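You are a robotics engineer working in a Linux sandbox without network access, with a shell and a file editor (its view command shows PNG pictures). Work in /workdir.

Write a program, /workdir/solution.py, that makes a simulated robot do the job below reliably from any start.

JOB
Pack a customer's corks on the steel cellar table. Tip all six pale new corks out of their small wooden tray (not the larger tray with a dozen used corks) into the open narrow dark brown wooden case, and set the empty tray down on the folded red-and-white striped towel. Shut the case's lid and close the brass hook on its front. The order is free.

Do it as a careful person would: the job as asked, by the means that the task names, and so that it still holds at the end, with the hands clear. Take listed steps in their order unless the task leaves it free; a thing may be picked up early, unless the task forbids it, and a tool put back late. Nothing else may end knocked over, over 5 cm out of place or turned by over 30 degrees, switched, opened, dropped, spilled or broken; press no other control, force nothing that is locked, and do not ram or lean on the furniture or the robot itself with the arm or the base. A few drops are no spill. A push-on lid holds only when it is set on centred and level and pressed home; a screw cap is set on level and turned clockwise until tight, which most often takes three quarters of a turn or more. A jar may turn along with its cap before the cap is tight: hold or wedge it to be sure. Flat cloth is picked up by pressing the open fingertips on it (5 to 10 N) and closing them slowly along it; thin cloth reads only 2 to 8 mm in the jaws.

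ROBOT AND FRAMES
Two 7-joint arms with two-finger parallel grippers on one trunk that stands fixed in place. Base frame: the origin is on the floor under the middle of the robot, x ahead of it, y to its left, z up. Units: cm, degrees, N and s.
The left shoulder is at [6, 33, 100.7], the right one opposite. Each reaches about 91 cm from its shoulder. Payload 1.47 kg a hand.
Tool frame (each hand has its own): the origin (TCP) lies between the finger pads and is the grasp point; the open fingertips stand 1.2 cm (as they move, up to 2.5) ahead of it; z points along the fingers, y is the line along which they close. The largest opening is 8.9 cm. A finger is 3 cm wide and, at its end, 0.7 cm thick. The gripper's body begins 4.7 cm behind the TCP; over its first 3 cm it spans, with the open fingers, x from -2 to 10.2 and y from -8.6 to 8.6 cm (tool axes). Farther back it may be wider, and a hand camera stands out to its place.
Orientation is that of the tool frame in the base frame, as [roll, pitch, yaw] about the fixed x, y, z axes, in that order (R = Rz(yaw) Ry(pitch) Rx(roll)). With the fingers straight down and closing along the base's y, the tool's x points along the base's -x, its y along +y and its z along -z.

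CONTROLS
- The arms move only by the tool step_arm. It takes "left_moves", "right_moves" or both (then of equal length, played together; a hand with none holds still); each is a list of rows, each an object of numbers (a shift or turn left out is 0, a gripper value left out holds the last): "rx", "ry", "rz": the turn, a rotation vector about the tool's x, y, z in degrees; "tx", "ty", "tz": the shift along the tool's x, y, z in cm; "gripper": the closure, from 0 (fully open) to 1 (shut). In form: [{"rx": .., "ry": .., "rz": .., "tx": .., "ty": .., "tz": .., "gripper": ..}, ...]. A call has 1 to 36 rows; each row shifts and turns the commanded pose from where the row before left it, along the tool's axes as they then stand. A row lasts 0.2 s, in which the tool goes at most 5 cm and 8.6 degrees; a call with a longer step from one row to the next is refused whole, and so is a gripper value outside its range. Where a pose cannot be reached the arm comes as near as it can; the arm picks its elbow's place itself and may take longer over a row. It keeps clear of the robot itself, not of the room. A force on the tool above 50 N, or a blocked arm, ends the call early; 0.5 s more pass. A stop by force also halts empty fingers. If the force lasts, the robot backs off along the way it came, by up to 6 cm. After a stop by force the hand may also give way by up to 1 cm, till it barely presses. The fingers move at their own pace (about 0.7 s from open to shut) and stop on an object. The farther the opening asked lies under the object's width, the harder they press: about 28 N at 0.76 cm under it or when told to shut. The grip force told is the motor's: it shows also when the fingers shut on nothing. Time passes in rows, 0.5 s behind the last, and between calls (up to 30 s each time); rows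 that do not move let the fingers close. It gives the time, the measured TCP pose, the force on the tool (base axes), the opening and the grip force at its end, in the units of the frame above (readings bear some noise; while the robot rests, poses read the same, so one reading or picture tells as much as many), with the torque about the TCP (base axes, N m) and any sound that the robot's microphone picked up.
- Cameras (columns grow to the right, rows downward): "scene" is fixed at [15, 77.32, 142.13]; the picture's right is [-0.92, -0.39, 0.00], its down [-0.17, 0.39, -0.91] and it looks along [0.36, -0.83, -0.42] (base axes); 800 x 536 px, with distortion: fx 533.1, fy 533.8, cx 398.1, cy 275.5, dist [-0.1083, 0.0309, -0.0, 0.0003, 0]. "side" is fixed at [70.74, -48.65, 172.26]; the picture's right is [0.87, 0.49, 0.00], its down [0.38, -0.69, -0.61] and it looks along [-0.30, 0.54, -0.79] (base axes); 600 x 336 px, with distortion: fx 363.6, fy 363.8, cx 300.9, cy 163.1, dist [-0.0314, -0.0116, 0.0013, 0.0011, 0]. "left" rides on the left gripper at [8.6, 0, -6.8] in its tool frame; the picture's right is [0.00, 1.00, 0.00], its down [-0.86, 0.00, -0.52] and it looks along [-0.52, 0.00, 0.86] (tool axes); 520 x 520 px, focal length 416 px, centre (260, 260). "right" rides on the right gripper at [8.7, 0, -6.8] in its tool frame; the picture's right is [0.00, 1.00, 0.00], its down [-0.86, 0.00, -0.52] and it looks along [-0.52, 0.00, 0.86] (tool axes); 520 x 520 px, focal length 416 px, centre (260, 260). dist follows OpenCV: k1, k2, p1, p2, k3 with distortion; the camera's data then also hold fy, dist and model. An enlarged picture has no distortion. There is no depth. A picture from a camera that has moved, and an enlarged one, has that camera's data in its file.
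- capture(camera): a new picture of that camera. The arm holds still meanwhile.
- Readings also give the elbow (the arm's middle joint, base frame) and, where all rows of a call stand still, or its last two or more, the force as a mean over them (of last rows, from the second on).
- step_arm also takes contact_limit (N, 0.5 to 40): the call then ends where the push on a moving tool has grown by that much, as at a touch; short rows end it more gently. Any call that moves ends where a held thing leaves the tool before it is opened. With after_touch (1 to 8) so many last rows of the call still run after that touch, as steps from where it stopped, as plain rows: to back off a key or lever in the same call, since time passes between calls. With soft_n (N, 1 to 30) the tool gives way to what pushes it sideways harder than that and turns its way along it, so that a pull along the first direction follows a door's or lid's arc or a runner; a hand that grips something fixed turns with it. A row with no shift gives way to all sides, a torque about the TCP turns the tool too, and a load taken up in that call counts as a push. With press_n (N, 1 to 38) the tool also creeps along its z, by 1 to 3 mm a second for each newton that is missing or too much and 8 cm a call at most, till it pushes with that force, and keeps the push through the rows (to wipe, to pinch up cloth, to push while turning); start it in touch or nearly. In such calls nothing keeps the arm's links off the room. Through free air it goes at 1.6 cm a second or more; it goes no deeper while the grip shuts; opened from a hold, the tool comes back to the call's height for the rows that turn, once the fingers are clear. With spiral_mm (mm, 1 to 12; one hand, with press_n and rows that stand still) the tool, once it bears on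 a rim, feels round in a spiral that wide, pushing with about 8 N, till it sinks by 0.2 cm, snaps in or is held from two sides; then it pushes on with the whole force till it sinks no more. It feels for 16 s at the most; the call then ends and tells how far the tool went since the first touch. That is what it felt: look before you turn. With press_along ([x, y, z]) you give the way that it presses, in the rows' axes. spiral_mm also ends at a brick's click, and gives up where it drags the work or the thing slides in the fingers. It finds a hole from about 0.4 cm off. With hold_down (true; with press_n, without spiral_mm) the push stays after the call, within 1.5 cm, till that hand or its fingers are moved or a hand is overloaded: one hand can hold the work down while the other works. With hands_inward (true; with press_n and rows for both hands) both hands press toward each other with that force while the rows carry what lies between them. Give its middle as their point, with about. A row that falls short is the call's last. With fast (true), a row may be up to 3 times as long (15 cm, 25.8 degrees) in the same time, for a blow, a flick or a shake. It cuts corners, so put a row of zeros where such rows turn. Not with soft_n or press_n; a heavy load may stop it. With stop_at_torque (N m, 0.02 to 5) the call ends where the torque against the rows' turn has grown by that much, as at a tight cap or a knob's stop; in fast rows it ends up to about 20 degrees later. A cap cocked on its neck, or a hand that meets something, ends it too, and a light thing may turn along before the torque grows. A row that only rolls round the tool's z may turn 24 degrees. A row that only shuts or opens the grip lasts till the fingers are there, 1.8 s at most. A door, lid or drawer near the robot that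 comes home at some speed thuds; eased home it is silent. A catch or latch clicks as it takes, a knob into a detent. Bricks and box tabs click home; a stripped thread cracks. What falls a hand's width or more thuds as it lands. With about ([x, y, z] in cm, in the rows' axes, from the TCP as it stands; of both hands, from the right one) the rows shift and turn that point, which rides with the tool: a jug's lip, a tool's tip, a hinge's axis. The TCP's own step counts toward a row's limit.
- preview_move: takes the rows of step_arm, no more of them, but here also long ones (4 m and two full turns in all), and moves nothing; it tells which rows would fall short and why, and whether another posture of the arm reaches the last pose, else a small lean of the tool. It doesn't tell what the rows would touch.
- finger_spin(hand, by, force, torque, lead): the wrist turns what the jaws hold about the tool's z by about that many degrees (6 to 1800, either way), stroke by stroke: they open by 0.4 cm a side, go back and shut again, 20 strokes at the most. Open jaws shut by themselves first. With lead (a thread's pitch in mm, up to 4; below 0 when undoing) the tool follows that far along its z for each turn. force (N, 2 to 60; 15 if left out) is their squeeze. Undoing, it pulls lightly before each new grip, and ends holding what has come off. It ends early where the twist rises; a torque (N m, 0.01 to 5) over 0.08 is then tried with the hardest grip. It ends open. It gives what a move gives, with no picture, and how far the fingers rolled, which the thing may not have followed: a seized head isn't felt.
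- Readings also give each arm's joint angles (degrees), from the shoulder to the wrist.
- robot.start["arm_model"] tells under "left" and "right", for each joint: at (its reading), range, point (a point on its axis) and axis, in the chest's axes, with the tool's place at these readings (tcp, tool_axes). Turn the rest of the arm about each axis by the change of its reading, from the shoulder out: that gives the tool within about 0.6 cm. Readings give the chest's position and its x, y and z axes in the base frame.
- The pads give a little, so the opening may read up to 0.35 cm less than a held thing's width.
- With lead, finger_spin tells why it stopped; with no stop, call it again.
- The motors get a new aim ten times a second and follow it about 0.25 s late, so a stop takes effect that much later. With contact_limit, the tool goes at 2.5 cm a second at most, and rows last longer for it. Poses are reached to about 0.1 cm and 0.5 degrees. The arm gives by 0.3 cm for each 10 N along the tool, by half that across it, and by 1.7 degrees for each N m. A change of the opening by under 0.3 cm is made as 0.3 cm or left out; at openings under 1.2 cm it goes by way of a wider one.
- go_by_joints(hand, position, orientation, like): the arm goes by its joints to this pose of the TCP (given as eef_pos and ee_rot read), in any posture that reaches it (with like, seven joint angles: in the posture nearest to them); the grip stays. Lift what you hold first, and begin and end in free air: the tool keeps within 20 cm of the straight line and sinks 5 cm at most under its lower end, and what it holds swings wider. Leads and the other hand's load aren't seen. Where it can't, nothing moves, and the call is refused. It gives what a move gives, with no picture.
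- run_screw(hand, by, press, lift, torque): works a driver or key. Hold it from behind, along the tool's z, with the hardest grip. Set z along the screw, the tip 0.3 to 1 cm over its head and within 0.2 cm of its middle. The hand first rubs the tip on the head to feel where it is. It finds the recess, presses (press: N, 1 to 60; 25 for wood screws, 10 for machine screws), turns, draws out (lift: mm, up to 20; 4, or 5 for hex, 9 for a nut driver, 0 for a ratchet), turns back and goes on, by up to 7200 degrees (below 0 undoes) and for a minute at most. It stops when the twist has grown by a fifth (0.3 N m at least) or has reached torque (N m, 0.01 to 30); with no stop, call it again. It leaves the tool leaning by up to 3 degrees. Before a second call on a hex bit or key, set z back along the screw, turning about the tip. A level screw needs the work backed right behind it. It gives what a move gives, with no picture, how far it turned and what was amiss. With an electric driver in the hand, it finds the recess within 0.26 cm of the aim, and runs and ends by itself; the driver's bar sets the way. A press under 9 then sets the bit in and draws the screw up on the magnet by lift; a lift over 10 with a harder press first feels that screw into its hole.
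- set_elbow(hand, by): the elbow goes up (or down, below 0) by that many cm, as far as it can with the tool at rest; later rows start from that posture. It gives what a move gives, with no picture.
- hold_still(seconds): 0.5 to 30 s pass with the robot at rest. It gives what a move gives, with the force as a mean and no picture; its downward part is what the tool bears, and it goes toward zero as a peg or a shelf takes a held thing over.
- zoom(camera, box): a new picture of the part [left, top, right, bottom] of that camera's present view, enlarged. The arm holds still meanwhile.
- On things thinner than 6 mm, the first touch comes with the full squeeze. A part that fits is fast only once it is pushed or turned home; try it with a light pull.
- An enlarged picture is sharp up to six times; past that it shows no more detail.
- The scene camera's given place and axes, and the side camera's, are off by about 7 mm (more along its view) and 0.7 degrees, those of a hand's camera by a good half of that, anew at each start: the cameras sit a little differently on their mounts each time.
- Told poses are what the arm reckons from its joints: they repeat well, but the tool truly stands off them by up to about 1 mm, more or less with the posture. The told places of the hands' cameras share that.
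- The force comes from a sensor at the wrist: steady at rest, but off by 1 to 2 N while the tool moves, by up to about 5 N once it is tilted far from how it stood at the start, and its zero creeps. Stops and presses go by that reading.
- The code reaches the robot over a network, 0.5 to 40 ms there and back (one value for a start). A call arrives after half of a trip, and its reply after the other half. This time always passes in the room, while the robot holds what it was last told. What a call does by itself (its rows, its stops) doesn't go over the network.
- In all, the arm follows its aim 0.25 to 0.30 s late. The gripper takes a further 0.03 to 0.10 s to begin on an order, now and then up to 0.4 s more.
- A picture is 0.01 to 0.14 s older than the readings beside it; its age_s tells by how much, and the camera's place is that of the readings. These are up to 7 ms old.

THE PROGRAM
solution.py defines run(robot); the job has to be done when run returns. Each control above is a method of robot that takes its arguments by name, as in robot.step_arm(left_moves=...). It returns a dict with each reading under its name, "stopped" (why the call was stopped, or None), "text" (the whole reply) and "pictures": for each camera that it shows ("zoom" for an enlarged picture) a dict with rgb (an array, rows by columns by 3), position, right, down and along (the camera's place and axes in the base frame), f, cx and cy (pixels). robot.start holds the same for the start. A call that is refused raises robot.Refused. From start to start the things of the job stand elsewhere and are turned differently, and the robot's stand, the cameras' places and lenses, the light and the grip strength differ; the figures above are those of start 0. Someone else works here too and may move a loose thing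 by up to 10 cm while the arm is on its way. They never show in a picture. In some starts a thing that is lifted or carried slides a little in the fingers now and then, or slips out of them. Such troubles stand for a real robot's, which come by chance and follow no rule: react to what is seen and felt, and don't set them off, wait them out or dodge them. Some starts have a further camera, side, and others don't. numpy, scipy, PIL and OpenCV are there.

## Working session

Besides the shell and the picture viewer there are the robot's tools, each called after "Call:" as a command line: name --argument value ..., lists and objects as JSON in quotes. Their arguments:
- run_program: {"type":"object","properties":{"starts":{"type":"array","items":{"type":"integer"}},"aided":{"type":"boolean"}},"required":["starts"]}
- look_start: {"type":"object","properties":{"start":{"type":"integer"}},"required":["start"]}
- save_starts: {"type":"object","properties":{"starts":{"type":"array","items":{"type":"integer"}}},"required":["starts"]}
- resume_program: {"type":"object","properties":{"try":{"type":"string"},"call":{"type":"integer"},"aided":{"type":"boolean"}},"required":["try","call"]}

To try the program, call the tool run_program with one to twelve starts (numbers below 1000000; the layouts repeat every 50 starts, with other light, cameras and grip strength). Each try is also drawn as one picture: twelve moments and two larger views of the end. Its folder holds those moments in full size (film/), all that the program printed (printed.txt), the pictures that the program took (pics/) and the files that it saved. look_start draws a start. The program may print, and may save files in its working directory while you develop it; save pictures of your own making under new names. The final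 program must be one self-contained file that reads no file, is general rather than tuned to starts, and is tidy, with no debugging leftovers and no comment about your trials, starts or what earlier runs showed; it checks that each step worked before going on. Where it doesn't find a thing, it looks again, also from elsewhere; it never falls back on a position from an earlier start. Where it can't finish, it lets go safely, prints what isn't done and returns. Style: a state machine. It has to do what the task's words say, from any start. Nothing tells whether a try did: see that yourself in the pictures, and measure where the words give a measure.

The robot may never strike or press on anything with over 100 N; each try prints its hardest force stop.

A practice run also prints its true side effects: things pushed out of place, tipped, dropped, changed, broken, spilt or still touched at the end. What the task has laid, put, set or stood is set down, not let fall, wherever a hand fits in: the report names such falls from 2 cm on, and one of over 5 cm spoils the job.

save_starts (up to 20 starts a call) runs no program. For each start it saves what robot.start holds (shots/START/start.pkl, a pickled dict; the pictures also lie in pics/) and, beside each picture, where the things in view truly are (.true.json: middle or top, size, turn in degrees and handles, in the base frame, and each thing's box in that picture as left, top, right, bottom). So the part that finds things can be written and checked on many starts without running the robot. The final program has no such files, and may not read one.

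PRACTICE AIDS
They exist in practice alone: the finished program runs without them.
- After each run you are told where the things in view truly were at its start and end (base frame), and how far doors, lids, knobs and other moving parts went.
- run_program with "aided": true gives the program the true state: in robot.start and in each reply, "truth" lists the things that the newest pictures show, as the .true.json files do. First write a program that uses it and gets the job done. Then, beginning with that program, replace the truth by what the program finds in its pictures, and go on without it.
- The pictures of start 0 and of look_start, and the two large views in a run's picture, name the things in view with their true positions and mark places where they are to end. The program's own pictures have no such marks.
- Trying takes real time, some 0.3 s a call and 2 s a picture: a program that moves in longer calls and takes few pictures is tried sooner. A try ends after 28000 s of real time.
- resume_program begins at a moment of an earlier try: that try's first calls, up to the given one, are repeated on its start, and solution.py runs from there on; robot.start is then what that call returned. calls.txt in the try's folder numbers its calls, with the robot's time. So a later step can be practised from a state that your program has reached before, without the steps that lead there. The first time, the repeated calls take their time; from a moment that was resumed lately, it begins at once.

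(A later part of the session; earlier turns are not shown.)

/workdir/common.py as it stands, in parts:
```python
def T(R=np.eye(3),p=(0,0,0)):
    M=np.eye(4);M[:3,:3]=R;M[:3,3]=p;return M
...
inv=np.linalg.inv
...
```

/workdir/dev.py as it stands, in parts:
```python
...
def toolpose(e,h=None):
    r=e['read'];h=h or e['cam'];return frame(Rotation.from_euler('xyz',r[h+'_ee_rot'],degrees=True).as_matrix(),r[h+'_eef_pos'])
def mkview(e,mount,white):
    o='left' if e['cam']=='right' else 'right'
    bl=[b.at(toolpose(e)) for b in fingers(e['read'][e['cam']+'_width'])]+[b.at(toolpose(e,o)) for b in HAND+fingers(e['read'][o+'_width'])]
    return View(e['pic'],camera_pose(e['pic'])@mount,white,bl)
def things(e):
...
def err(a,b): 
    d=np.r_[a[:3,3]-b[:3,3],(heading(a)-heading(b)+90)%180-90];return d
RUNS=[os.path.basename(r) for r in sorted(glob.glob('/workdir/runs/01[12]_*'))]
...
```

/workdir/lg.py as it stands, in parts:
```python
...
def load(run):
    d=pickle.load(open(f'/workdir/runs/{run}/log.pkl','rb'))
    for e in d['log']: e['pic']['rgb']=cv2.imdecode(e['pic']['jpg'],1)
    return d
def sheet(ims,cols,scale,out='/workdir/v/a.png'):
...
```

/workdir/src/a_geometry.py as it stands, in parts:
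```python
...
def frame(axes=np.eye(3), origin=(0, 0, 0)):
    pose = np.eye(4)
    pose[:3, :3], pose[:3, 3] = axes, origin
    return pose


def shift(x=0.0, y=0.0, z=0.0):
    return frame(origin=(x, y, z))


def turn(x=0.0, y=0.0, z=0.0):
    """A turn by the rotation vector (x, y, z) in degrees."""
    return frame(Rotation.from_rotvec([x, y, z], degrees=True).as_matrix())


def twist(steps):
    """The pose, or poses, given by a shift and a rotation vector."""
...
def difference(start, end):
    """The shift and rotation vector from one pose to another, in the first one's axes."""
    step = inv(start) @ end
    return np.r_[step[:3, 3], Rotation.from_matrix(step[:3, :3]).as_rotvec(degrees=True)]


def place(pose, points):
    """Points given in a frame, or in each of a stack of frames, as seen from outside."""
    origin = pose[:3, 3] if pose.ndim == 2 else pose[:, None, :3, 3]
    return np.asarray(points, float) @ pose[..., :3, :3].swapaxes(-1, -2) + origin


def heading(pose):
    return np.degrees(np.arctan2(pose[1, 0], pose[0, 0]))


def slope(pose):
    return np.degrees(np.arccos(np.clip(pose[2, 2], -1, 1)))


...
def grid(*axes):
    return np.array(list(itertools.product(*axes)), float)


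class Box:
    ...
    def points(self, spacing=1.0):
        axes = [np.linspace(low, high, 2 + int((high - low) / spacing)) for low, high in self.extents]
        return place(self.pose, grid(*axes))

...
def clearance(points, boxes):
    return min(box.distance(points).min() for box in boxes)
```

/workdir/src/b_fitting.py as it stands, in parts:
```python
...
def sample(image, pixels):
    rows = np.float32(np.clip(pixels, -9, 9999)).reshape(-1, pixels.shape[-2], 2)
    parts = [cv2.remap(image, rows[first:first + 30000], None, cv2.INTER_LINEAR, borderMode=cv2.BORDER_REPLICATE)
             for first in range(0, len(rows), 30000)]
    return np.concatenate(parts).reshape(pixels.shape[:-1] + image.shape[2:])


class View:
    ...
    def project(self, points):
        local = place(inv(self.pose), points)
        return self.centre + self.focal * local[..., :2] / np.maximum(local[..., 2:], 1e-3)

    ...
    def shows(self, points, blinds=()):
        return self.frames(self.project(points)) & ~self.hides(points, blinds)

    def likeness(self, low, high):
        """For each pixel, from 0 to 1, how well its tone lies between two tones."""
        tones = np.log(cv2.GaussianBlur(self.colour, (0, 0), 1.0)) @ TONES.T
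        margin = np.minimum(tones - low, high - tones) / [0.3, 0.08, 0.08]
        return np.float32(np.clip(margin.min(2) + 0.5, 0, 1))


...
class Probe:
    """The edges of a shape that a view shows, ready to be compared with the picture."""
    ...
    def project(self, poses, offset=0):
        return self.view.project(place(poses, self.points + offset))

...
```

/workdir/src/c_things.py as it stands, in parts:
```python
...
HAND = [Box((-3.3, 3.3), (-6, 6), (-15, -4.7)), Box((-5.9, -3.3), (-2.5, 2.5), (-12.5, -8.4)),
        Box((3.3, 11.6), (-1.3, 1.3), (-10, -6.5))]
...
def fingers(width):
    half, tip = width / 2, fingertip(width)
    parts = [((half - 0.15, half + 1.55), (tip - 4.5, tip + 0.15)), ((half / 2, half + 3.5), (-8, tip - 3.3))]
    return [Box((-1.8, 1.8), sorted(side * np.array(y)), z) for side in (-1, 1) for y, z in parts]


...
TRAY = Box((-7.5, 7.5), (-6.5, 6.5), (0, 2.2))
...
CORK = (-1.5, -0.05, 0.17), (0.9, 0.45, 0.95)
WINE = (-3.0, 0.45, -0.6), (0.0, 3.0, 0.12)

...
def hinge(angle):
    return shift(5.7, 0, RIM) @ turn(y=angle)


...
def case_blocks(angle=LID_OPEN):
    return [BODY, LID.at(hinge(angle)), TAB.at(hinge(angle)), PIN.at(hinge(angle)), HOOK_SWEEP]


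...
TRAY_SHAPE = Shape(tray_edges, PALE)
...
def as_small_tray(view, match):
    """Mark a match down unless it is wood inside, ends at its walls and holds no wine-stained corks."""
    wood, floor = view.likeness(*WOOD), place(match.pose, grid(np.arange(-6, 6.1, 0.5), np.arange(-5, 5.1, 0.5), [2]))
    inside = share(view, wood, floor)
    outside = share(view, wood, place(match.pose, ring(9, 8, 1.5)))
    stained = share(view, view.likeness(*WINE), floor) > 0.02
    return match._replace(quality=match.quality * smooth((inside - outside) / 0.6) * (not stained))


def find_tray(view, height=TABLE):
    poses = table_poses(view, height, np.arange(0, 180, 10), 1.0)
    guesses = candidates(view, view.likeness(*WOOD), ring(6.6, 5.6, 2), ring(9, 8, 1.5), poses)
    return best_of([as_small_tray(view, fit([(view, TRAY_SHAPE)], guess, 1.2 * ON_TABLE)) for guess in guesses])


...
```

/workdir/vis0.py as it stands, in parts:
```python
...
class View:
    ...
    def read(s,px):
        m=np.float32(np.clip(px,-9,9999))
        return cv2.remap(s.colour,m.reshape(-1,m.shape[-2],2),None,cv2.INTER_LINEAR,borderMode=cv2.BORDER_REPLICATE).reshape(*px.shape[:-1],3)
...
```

View /workdir/v/a.png

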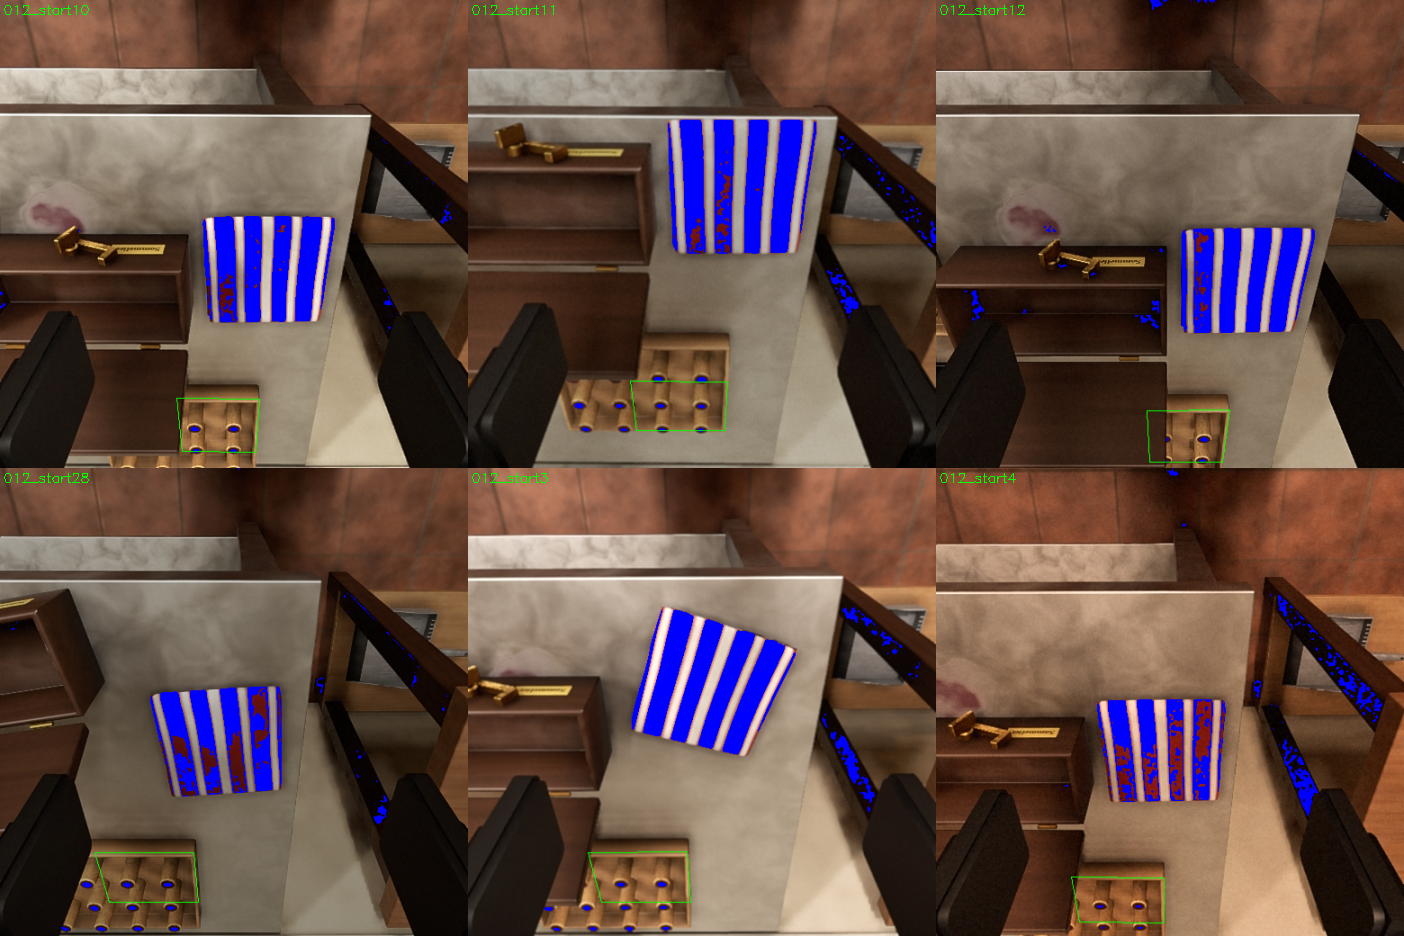

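```bash
cd /workdir && python3 - <<'E'
s=open('src/c_things.py').read()
s=s.replace('''grid(np.arange(-6, 6.1, 0.5), np.arange(-5, 5.1, 0.5), [2]))''','''grid(np.arange(-6, 6.1, 0.3), np.arange(-5, 5.1, 0.3), [2]))''')
s=s.replace("floor) > 0.02","floor) > 0.003").replace("WINE = (-3.0, 0.45, -0.6), (0.0, 3.0, 0.12)","WINE = (-2.2, 0.4, -0.6), (0.0, 3.0, 0.12)")
open('src/c_things.py','w').write(s)
E
cat > t8.py <<'E'
from dev import *
M=pickle.load(open('mounts3.pkl','rb'));R={};rng=np.random.default_rng(1)
for run in RUNS[8:]:
    for e in lg.load(run)['log']:
        th=things(e);k=(e['tag'],e['cam'][0])
        if k not in(('survey','l'),('regrip1','r'),('regrip0','r'),('released','r'),('take_far','l'),('take_near','l'),('watch','r'),('pour15','r'),('pour15','l'),('poured','r'),('placed','l'),('over','r')): continue
        v=mkview(e,*M[run,e['cam']])
        if k[0]=='survey': R.setdefault(k,[]).append(np.r_[0,0,0,0,0,find_tray(v).quality,0,0]);continue
        H=th['tray'];sp=np.array([.6,.6,.15,.7,.7,2.5])
        if k[0] in('pour15','poured','over'):
            h,G=e['holder'];H=toolpose(e,h)@inv(G);sp=np.array([.6,.6,.8,4,4,2.5])
        m=fit([(v,TRAY_SHAPE)],H@twist(rng.normal(size=6)*sp*.7),sp,search=9)
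        c=place(m.pose,[0,0,1.1])-th['tray'][:3,3]-[0,0,1.1]
        R.setdefault(k,[]).append(np.r_[c,err(m.pose,H)[3],slope(m.pose)-th['tilt'],m.quality,m.seen,as_small_tray(v,m).quality])
np.set_printoptions(precision=2,suppress=True,linewidth=170)
for k,v in R.items():
    v=np.array(v);print(k,len(v),'mean',v.mean(0),'sd',v.std(0)[:5],'max',np.abs(v).max(0)[:6],v[:,[5,7]].min(0).round(2))
E
python3 t8.py
cat > t9.py <<'E'
from dev import *
import json
rng=np.random.default_rng(0)
H=np.vstack([b.points() for b in HAND+fingers(1.6)])
def pinch(u,lean,side):
    s,c=sin(lean),cos(lean);R=np.array([[0,side*c,s],[side,0,0],[0,side*s,-c]]).T
    return frame(R,np.array([0,u,.68+1.6*s])-2.47*R[:,2])
def cl(T):
    k=max(range(4),key=lambda k:(T@turn(z=90*k))[0,0]);W=T@turn(z=90*k)@shift(-(7.2,6.2)[k%2]);G=W@pinch(0 if k%2==0 else -2.25,0,1)
    return min(clearance(place(shift(z=z)@G,H),case_blocks()) for z in(0,4,8))
o=[];bad=0;n=0
for s in range(30):
    tr={}
    for f in glob.glob(f'shots/{s}/pics/*.true.json'):
        for t in json.load(open(f))['things']: tr[t['name']]=t
    th=things(dict(truth=list(tr.values())));T=inv(th['case'])@th['tray'];W=inv(th['case'])@th['towel']
    o.append((s,*np.round(T[:2,3]).astype(int).tolist(),int(heading(T))%180,round(cl(T),1),*np.round(W[:2,3]).astype(int).tolist()))
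    for i in range(10):
        a=rng.uniform(0,360);T2=shift(*(rng.uniform(4,10)*np.array([cos(a),sin(a)])))@T
        if clearance(TRAY.at(T2).points(),case_blocks())>1: n+=1;bad+=cl(T2)<1
print(o,bad,n)
E
python3 t9.py
```

```text
('survey', 'l') 10 mean [0. 0. 0. 0. 0. 0. 0. 0.] sd [0. 0. 0. 0. 0.] max [0. 0. 0. 0. 0. 0.] [0. 0.]
('over', 'r') 10 mean [ 0.   -0.11  0.04  0.02  0.27  0.74  0.22  0.74] sd [0.12 0.17 0.37 0.37 1.04] max [0.22 0.38 0.87 0.81 2.37 0.97] [0.62 0.62]
('released', 'r') 5 mean [-0.    0.01 -0.09 -0.05  0.44  0.8   0.31  0.8 ] sd [0.05 0.24 0.1  0.2  0.18] max [0.11 0.39 0.22 0.32 0.64 0.85] [0.76 0.76]
('take_far', 'l') 10 mean [-0.05  0.04  0.02  0.17  0.6   0.63  0.63  0.63] sd [0.04 0.08 0.08 0.24 0.39] max [0.13 0.2  0.12 0.52 1.56 0.69] [0.59 0.59]
('take_near', 'l') 10 mean [-0.02  0.06  0.03 -0.03  0.47  0.75  0.41  0.75] sd [0.04 0.08 0.06 0.23 0.19] max [0.09 0.19 0.18 0.46 0.8  0.81] [0.67 0.67]
('watch', 'r') 10 mean [-0.12 -0.13 -0.03  0.11  0.53  0.71  0.83  0.71] sd [0.13 0.15 0.07 0.28 0.31] max [0.29 0.33 0.13 0.47 1.37 0.76] [0.67 0.67]
('pour15', 'r') 10 mean [-0.57 -0.47 -1.08 -0.08  1.55  0.61  0.68  0.59] sd [0.49 0.77 1.56 0.96 3.57] max [1.04 1.26 3.71 1.98 9.74 0.71] [0.47 0.36]
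('pour15', 'l') 10 mean [ 1.12 -0.67 -0.04 -0.27 -0.03  0.66  0.34  0.66] sd [0.07 0.55 0.42 0.15 0.81] max [1.25 1.61 0.85 0.5  1.83 0.71] [0.6 0.6]
('poured', 'r') 10 mean [ 0.44  0.01 -2.73  0.73  1.36  0.52  0.83  0.51] sd [0.32 0.34 0.82 0.76 2.1 ] max [0.68 0.61 3.98 2.23 6.04 0.62] [0.46 0.42]
('placed', 'l') 10 mean [-0.01  0.07  0.   -0.23  0.57  0.8   0.79  0.74] sd [0.03 0.1  0.07 0.34 0.23] max [0.07 0.29 0.13 0.71 0.92 0.85] [0.75 0.18]
('regrip0', 'r') 3 mean [-0.   -0.17 -0.01 -0.26  0.7   0.67  0.41  0.67] sd [0.02 0.05 0.07 0.12 0.29] max [0.03 0.22 0.09 0.39 1.01 0.76] [0.55 0.55]
('regrip1', 'r') 3 mean [-0.08 -0.11  0.   -0.15  0.44  0.7   0.91  0.7 ] sd [0.14 0.06 0.07 0.18 0.07] max [0.27 0.15 0.09 0.35 0.54 0.75] [0.67 0.67]
[(0, -6, -22, 6, np.float64(6.8), 6, 24), (1, 12, -27, 174, np.float64(2.5), 0, 22), (2, 12, -25, 102, np.float64(4.6), 0, 22), (3, 6, -24, 7, np.float64(2.2), -4, 25), (4, -4, -24, 89, np.float64(4.5), 0, 22), (5, -3, -22, 169, np.float64(2.3), 5, 24), (6, -1, -23, 86, np.float64(2.3), 9, 24), (7, -8, -23, 174, np.float64(7.2), 0, 22), (8, 14, -29, 178, np.float64(4.3), 0, 22), (9, 0, -22, 0, np.float64(2.2), -2, 24), (10, 0, -22, 0, np.float64(2.2), 0, 22), (11, 0, -22, 0, np.float64(2.2), 0, 22), (12, 0, -22, 0, np.float64(2.2), 0, 22), (13, -9, -21, 176, np.float64(6.8), 0, 22), (14, -4, -21, 1, np.float64(5.0), 0, 22), (15, 0, -22, 0, np.float64(2.2), 0, 22), (16, -6, -23, 91, np.float64(6.4), -7, 26), (17, 12, -26, 108, np.float64(6.0), 0, 22), (18, 0, -22, 0, np.float64(2.2), 2, 24), (19, 0, -22, 0, np.float64(2.2), 9, 25), (20, 0, -22, 0, np.float64(2.2), 0, 22), (21, -3, -23, 10, np.float64(5.6), 0, 22), (22, 0, -22, 0, np.float64(2.2), 0, 22), (23, 6, -22, 171, np.float64(2.2), 7, 24), (24, -8, -22, 91, np.float64(8.2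), 0, 22), (25, 0, -22, 0, np.float64(2.2), 0, 22), (26, -9, -22, 0, np.float64(7.3), 0, 22), (27, 0, -22, 0, np.float64(2.2), 0, 22), (28, 4, -23, 170, np.float64(2.2), 17, 24), (29, -1, -23, 10, np.float64(4.1), -4, 24)] 7 213
```

```bash
cd /workdir && cat > t10.py <<'E'
from dev import *
M=pickle.load(open('mounts3.pkl','rb'));R={};rng=np.random.default_rng(1);ims=[]
for run in RUNS[8:]:
    for e in lg.load(run)['log']:
        th=things(e);k=(e['tag'],e['cam'][0])
        if k==('placed','l'):
            v=mkview(e,*M[run,e['cam']]);m=Match(th['tray'],1,1)
            if as_small_tray(v,m).quality<.8:
                im=e['pic']['rgb'].copy();im[v.likeness(*WOOD)>.5,2]=255;ims.append((run,im))
        if k not in(('pour15','r'),('poured','r')) or run not in RUNS[8:11]: continue
        v=mkview(e,*M[run,e['cam']])
        h,G=e['holder'];H=toolpose(e,h)@inv(G);sp=np.array([.6,.6,.8,4,4,2.5])
        m=fit([(v,TRAY_SHAPE)],H,sp,search=9);im=e['pic']['rgb'].copy()
        print(k,np.round(difference(H,m.pose),1),np.round(place(H,[0,0,1.1]),1),th['tray'][:3,3]+[0,0,1.1],th['tilt'],round(m.quality,2))
        for p in Probe(v,TRAY_SHAPE,m.pose).pixels: cv2.circle(im,(int(p[0]+.5),int(p[1]+.5)),1,(0,255,0))
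        for p in Probe(v,TRAY_SHAPE,H).pixels: cv2.circle(im,(int(p[0]+.5),int(p[1]+.5)),1,(0,0,255))
        ims.append((run,im[:380,:380]))
lg.sheet(ims,4,1.0001)
E
python3 t10.py
```

```text
('pour15', 'r') [-1.1 -1.  -0.4  0.7  2.4  0.1] [54.3 -1.9 99.1] [54.2 -1.9 99. ] 15 0.68
('poured', 'r') [ 0.5 -0.  -2.7 -0.   2.7  0.6] [ 59.2   4.  100.1] [ 59.2   4.  100. ] 1 0.46
('pour15', 'r') [ 0.9 -0.2 -3.9 -1.7 -0.3 -0.7] [42.9 -1.9 99. ] [42.8 -1.9 98.9] 16 0.64
('poured', 'r') [ 0.5  0.2 -2.7 -0.1  3.7  0.6] [ 47.8   3.9 100. ] [ 47.7   3.8 100.2] 2 0.48
('pour15', 'r') [ 0.7 -1.  -2.8 -0.1  4.9  0.7] [55.5  3.1 99. ] [55.5  3.  99. ] 16 0.61
('poured', 'r') [ 0.5 -0.  -3.5  1.9  4.4  1.5] [ 60.5   9.  100.1] [ 60.5   8.8 100. ] 2 0.49
```

View /workdir/v/a.png

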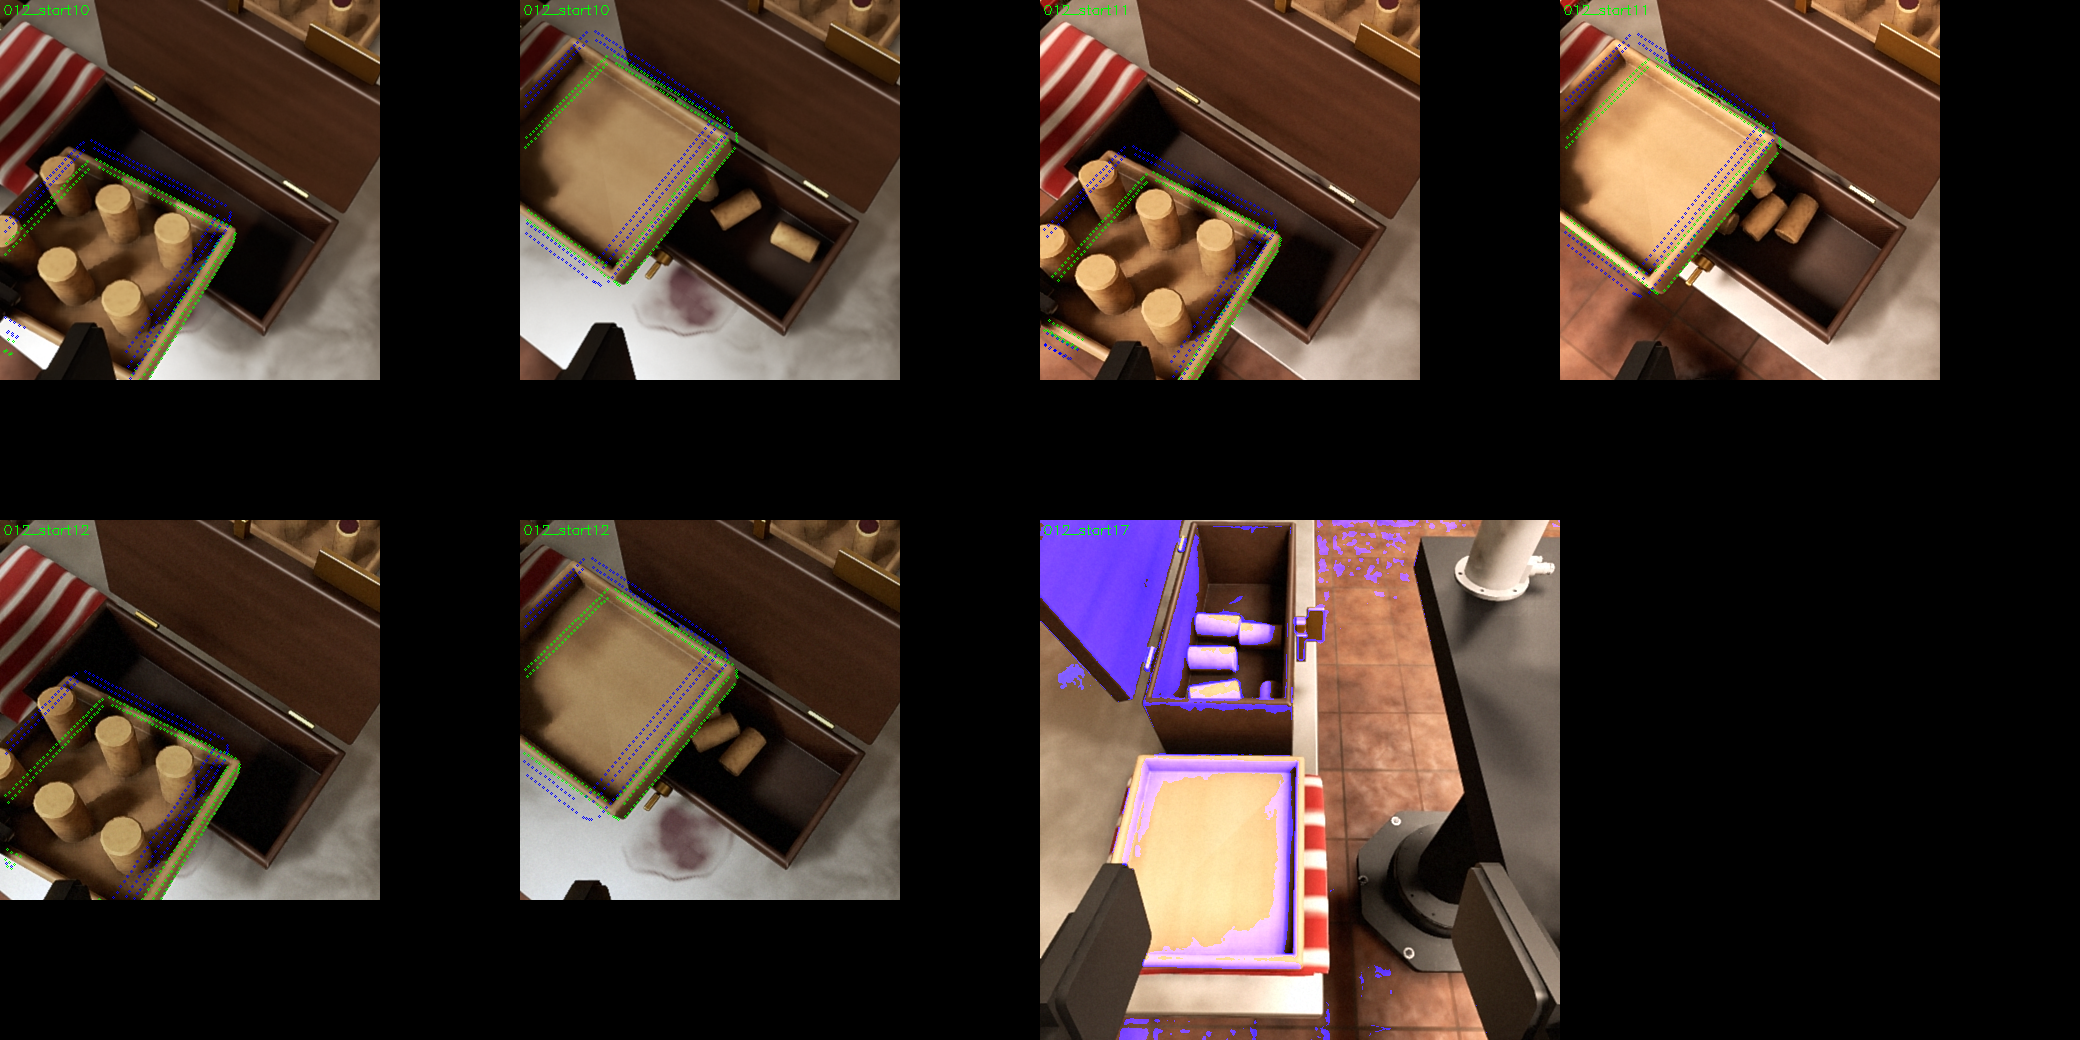

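```bash
cd /workdir && cat > t11.py <<'E'
from dev import *
M=pickle.load(open('mounts3.pkl','rb'));D={'floor':[],'table':[],'lid':[],'corktop':[]}
for run in RUNS[6:]:
    for e in lg.load(run)['log']:
        th=things(e)
        if e['tag'] not in('survey','start','above','near','placed','count','end','watch','take_far','lost','hook_far','regrip1') or 'case' not in th or 'lid' not in th: continue
        mo,w=M[run,e['cam']];v=mkview(e,mo,w);raw=cv2.GaussianBlur(np.float32(e['pic']['rgb']),(0,0),1.5)
        bl=[b.at(th['case']) for b in case_blocks(th['lid'])];tb=[Box((-8,8),(-7,7),(0,5)).at(th['tray'])] if 'tray' in th else []
        def add(k,P,b):
            P=P[v.shows(P,b)]
            if len(P): D[k]+=[np.r_[c,w] for c in sample(raw,v.project(P))]
        if tb and th['tilt']==0: add('floor',place(th['tray'],grid((-2.2,2.2,0),(0,),(.6,))),bl[1:] if th['tray'][2,3]>94 else bl)
        add('table',place(th['case'],np.r_[grid((-4,0,4,8),(-14.3,-31),(0,))]),bl+tb)
        add('lid',place(th['case']@hinge(th['lid']),grid((-8,-4),(-6,6),[-.01 if th['lid']>50 else 1.61])),tb)
        K=th['corks']
        if len(K) and th.get('tilt')==0 and e['tag'] in('survey','above','near','watch','take_far'): add('corktop',K[:,:3]+[0,0,2.2],bl[1:])
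pickle.dump(D,open('col.pkl','wb'))
E
python3 t11.py; cat > t12.py <<'E'
import pickle,numpy as np
D=pickle.load(open('col.pkl','rb'));np.set_printoptions(precision=2,suppress=True,linewidth=170)
for k0 in(0,.8):
  print('k',k0)
  f=lambda x:(x+6)/(1-k0*(x/255)**2)
  for k,v in D.items():
    v=np.array(v);c=np.log(f(v[:,:3])/f(v[:,3:]));o=k
    for lo,hi in((0,60),(60,120),(120,170),(170,210),(210,256)):
        g=(v[:,1]>=lo)&(v[:,1]<hi)
        if g.sum()>15: o+=f' |{lo} n{g.sum()} rg{np.percentile(c[g,0]-c[g,1],[5,95])} gb{np.percentile(c[g,1]-c[g,2],[5,95])}'
    print(o, 'lum',np.percentile(c.mean(1),[2,50,98]))
E
python3 t12.py
```

```text
k 0
floor |0 n24 rg[0.31 0.42] gb[0.43 0.6 ] |60 n154 rg[0.22 0.34] gb[0.3  0.44] |120 n97 rg[0.1  0.22] gb[0.25 0.34] |170 n30 rg[0.07 0.11] gb[0.17 0.26] lum [-1.18 -0.34  0.18]
table |0 n28 rg[0.1 0.2] gb[0.12 0.23] |60 n159 rg[0.03 0.15] gb[0.03 0.19] |120 n37 rg[-0.02  0.06] gb[-0.02  0.06] |170 n20 rg[-0.04 -0.01] gb[-0.06 -0.01] |210 n28 rg[-0.04 -0.03] gb[-0.08 -0.05] lum [-1.12 -0.49  0.37]
lid |0 n284 rg[0.29 0.48] gb[0.21 0.44] |60 n44 rg[0.27 0.4 ] gb[0.18 0.31] lum [-1.56 -1.1  -0.7 ]
corktop |120 n90 rg[0.08 0.17] gb[0.26 0.38] |170 n223 rg[0.06 0.12] gb[0.21 0.33] |210 n17 rg[0.04 0.08] gb[0.16 0.25] lum [-0.18  0.09  0.22]
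k 0.8
floor |0 n24 rg[0.3  0.43] gb[0.39 0.57] |60 n154 rg[0.28 0.4 ] gb[0.29 0.42] |120 n97 rg[0.23 0.42] gb[0.33 0.47] |170 n30 rg[0.27 0.56] gb[0.36 0.5 ] lum [-1.44 -0.51  0.51]
table |0 n28 rg[0.06 0.16] gb[0.06 0.18] |60 n159 rg[-0.    0.13] gb[0.   0.15] |120 n37 rg[-0.02  0.05] gb[-0.04  0.02] |170 n20 rg[-0.04  0.06] gb[-0.08  0.  ] |210 n28 rg[-0.15  0.01] gb[-0.12  0.01] lum [-1.42 -0.7   1.2 ]
lid |0 n284 rg[0.26 0.46] gb[0.14 0.38] |60 n44 rg[0.1  0.44] gb[-0.01  0.25] lum [-2.03 -1.42 -0.96]
corktop |120 n90 rg[0.18 0.43] gb[0.41 0.54] |170 n223 rg[0.27 0.54] gb[0.46 0.62] |210 n17 rg[0.36 0.73] gb[0.35 0.72] lum [-0.25  0.28  0.61]
```

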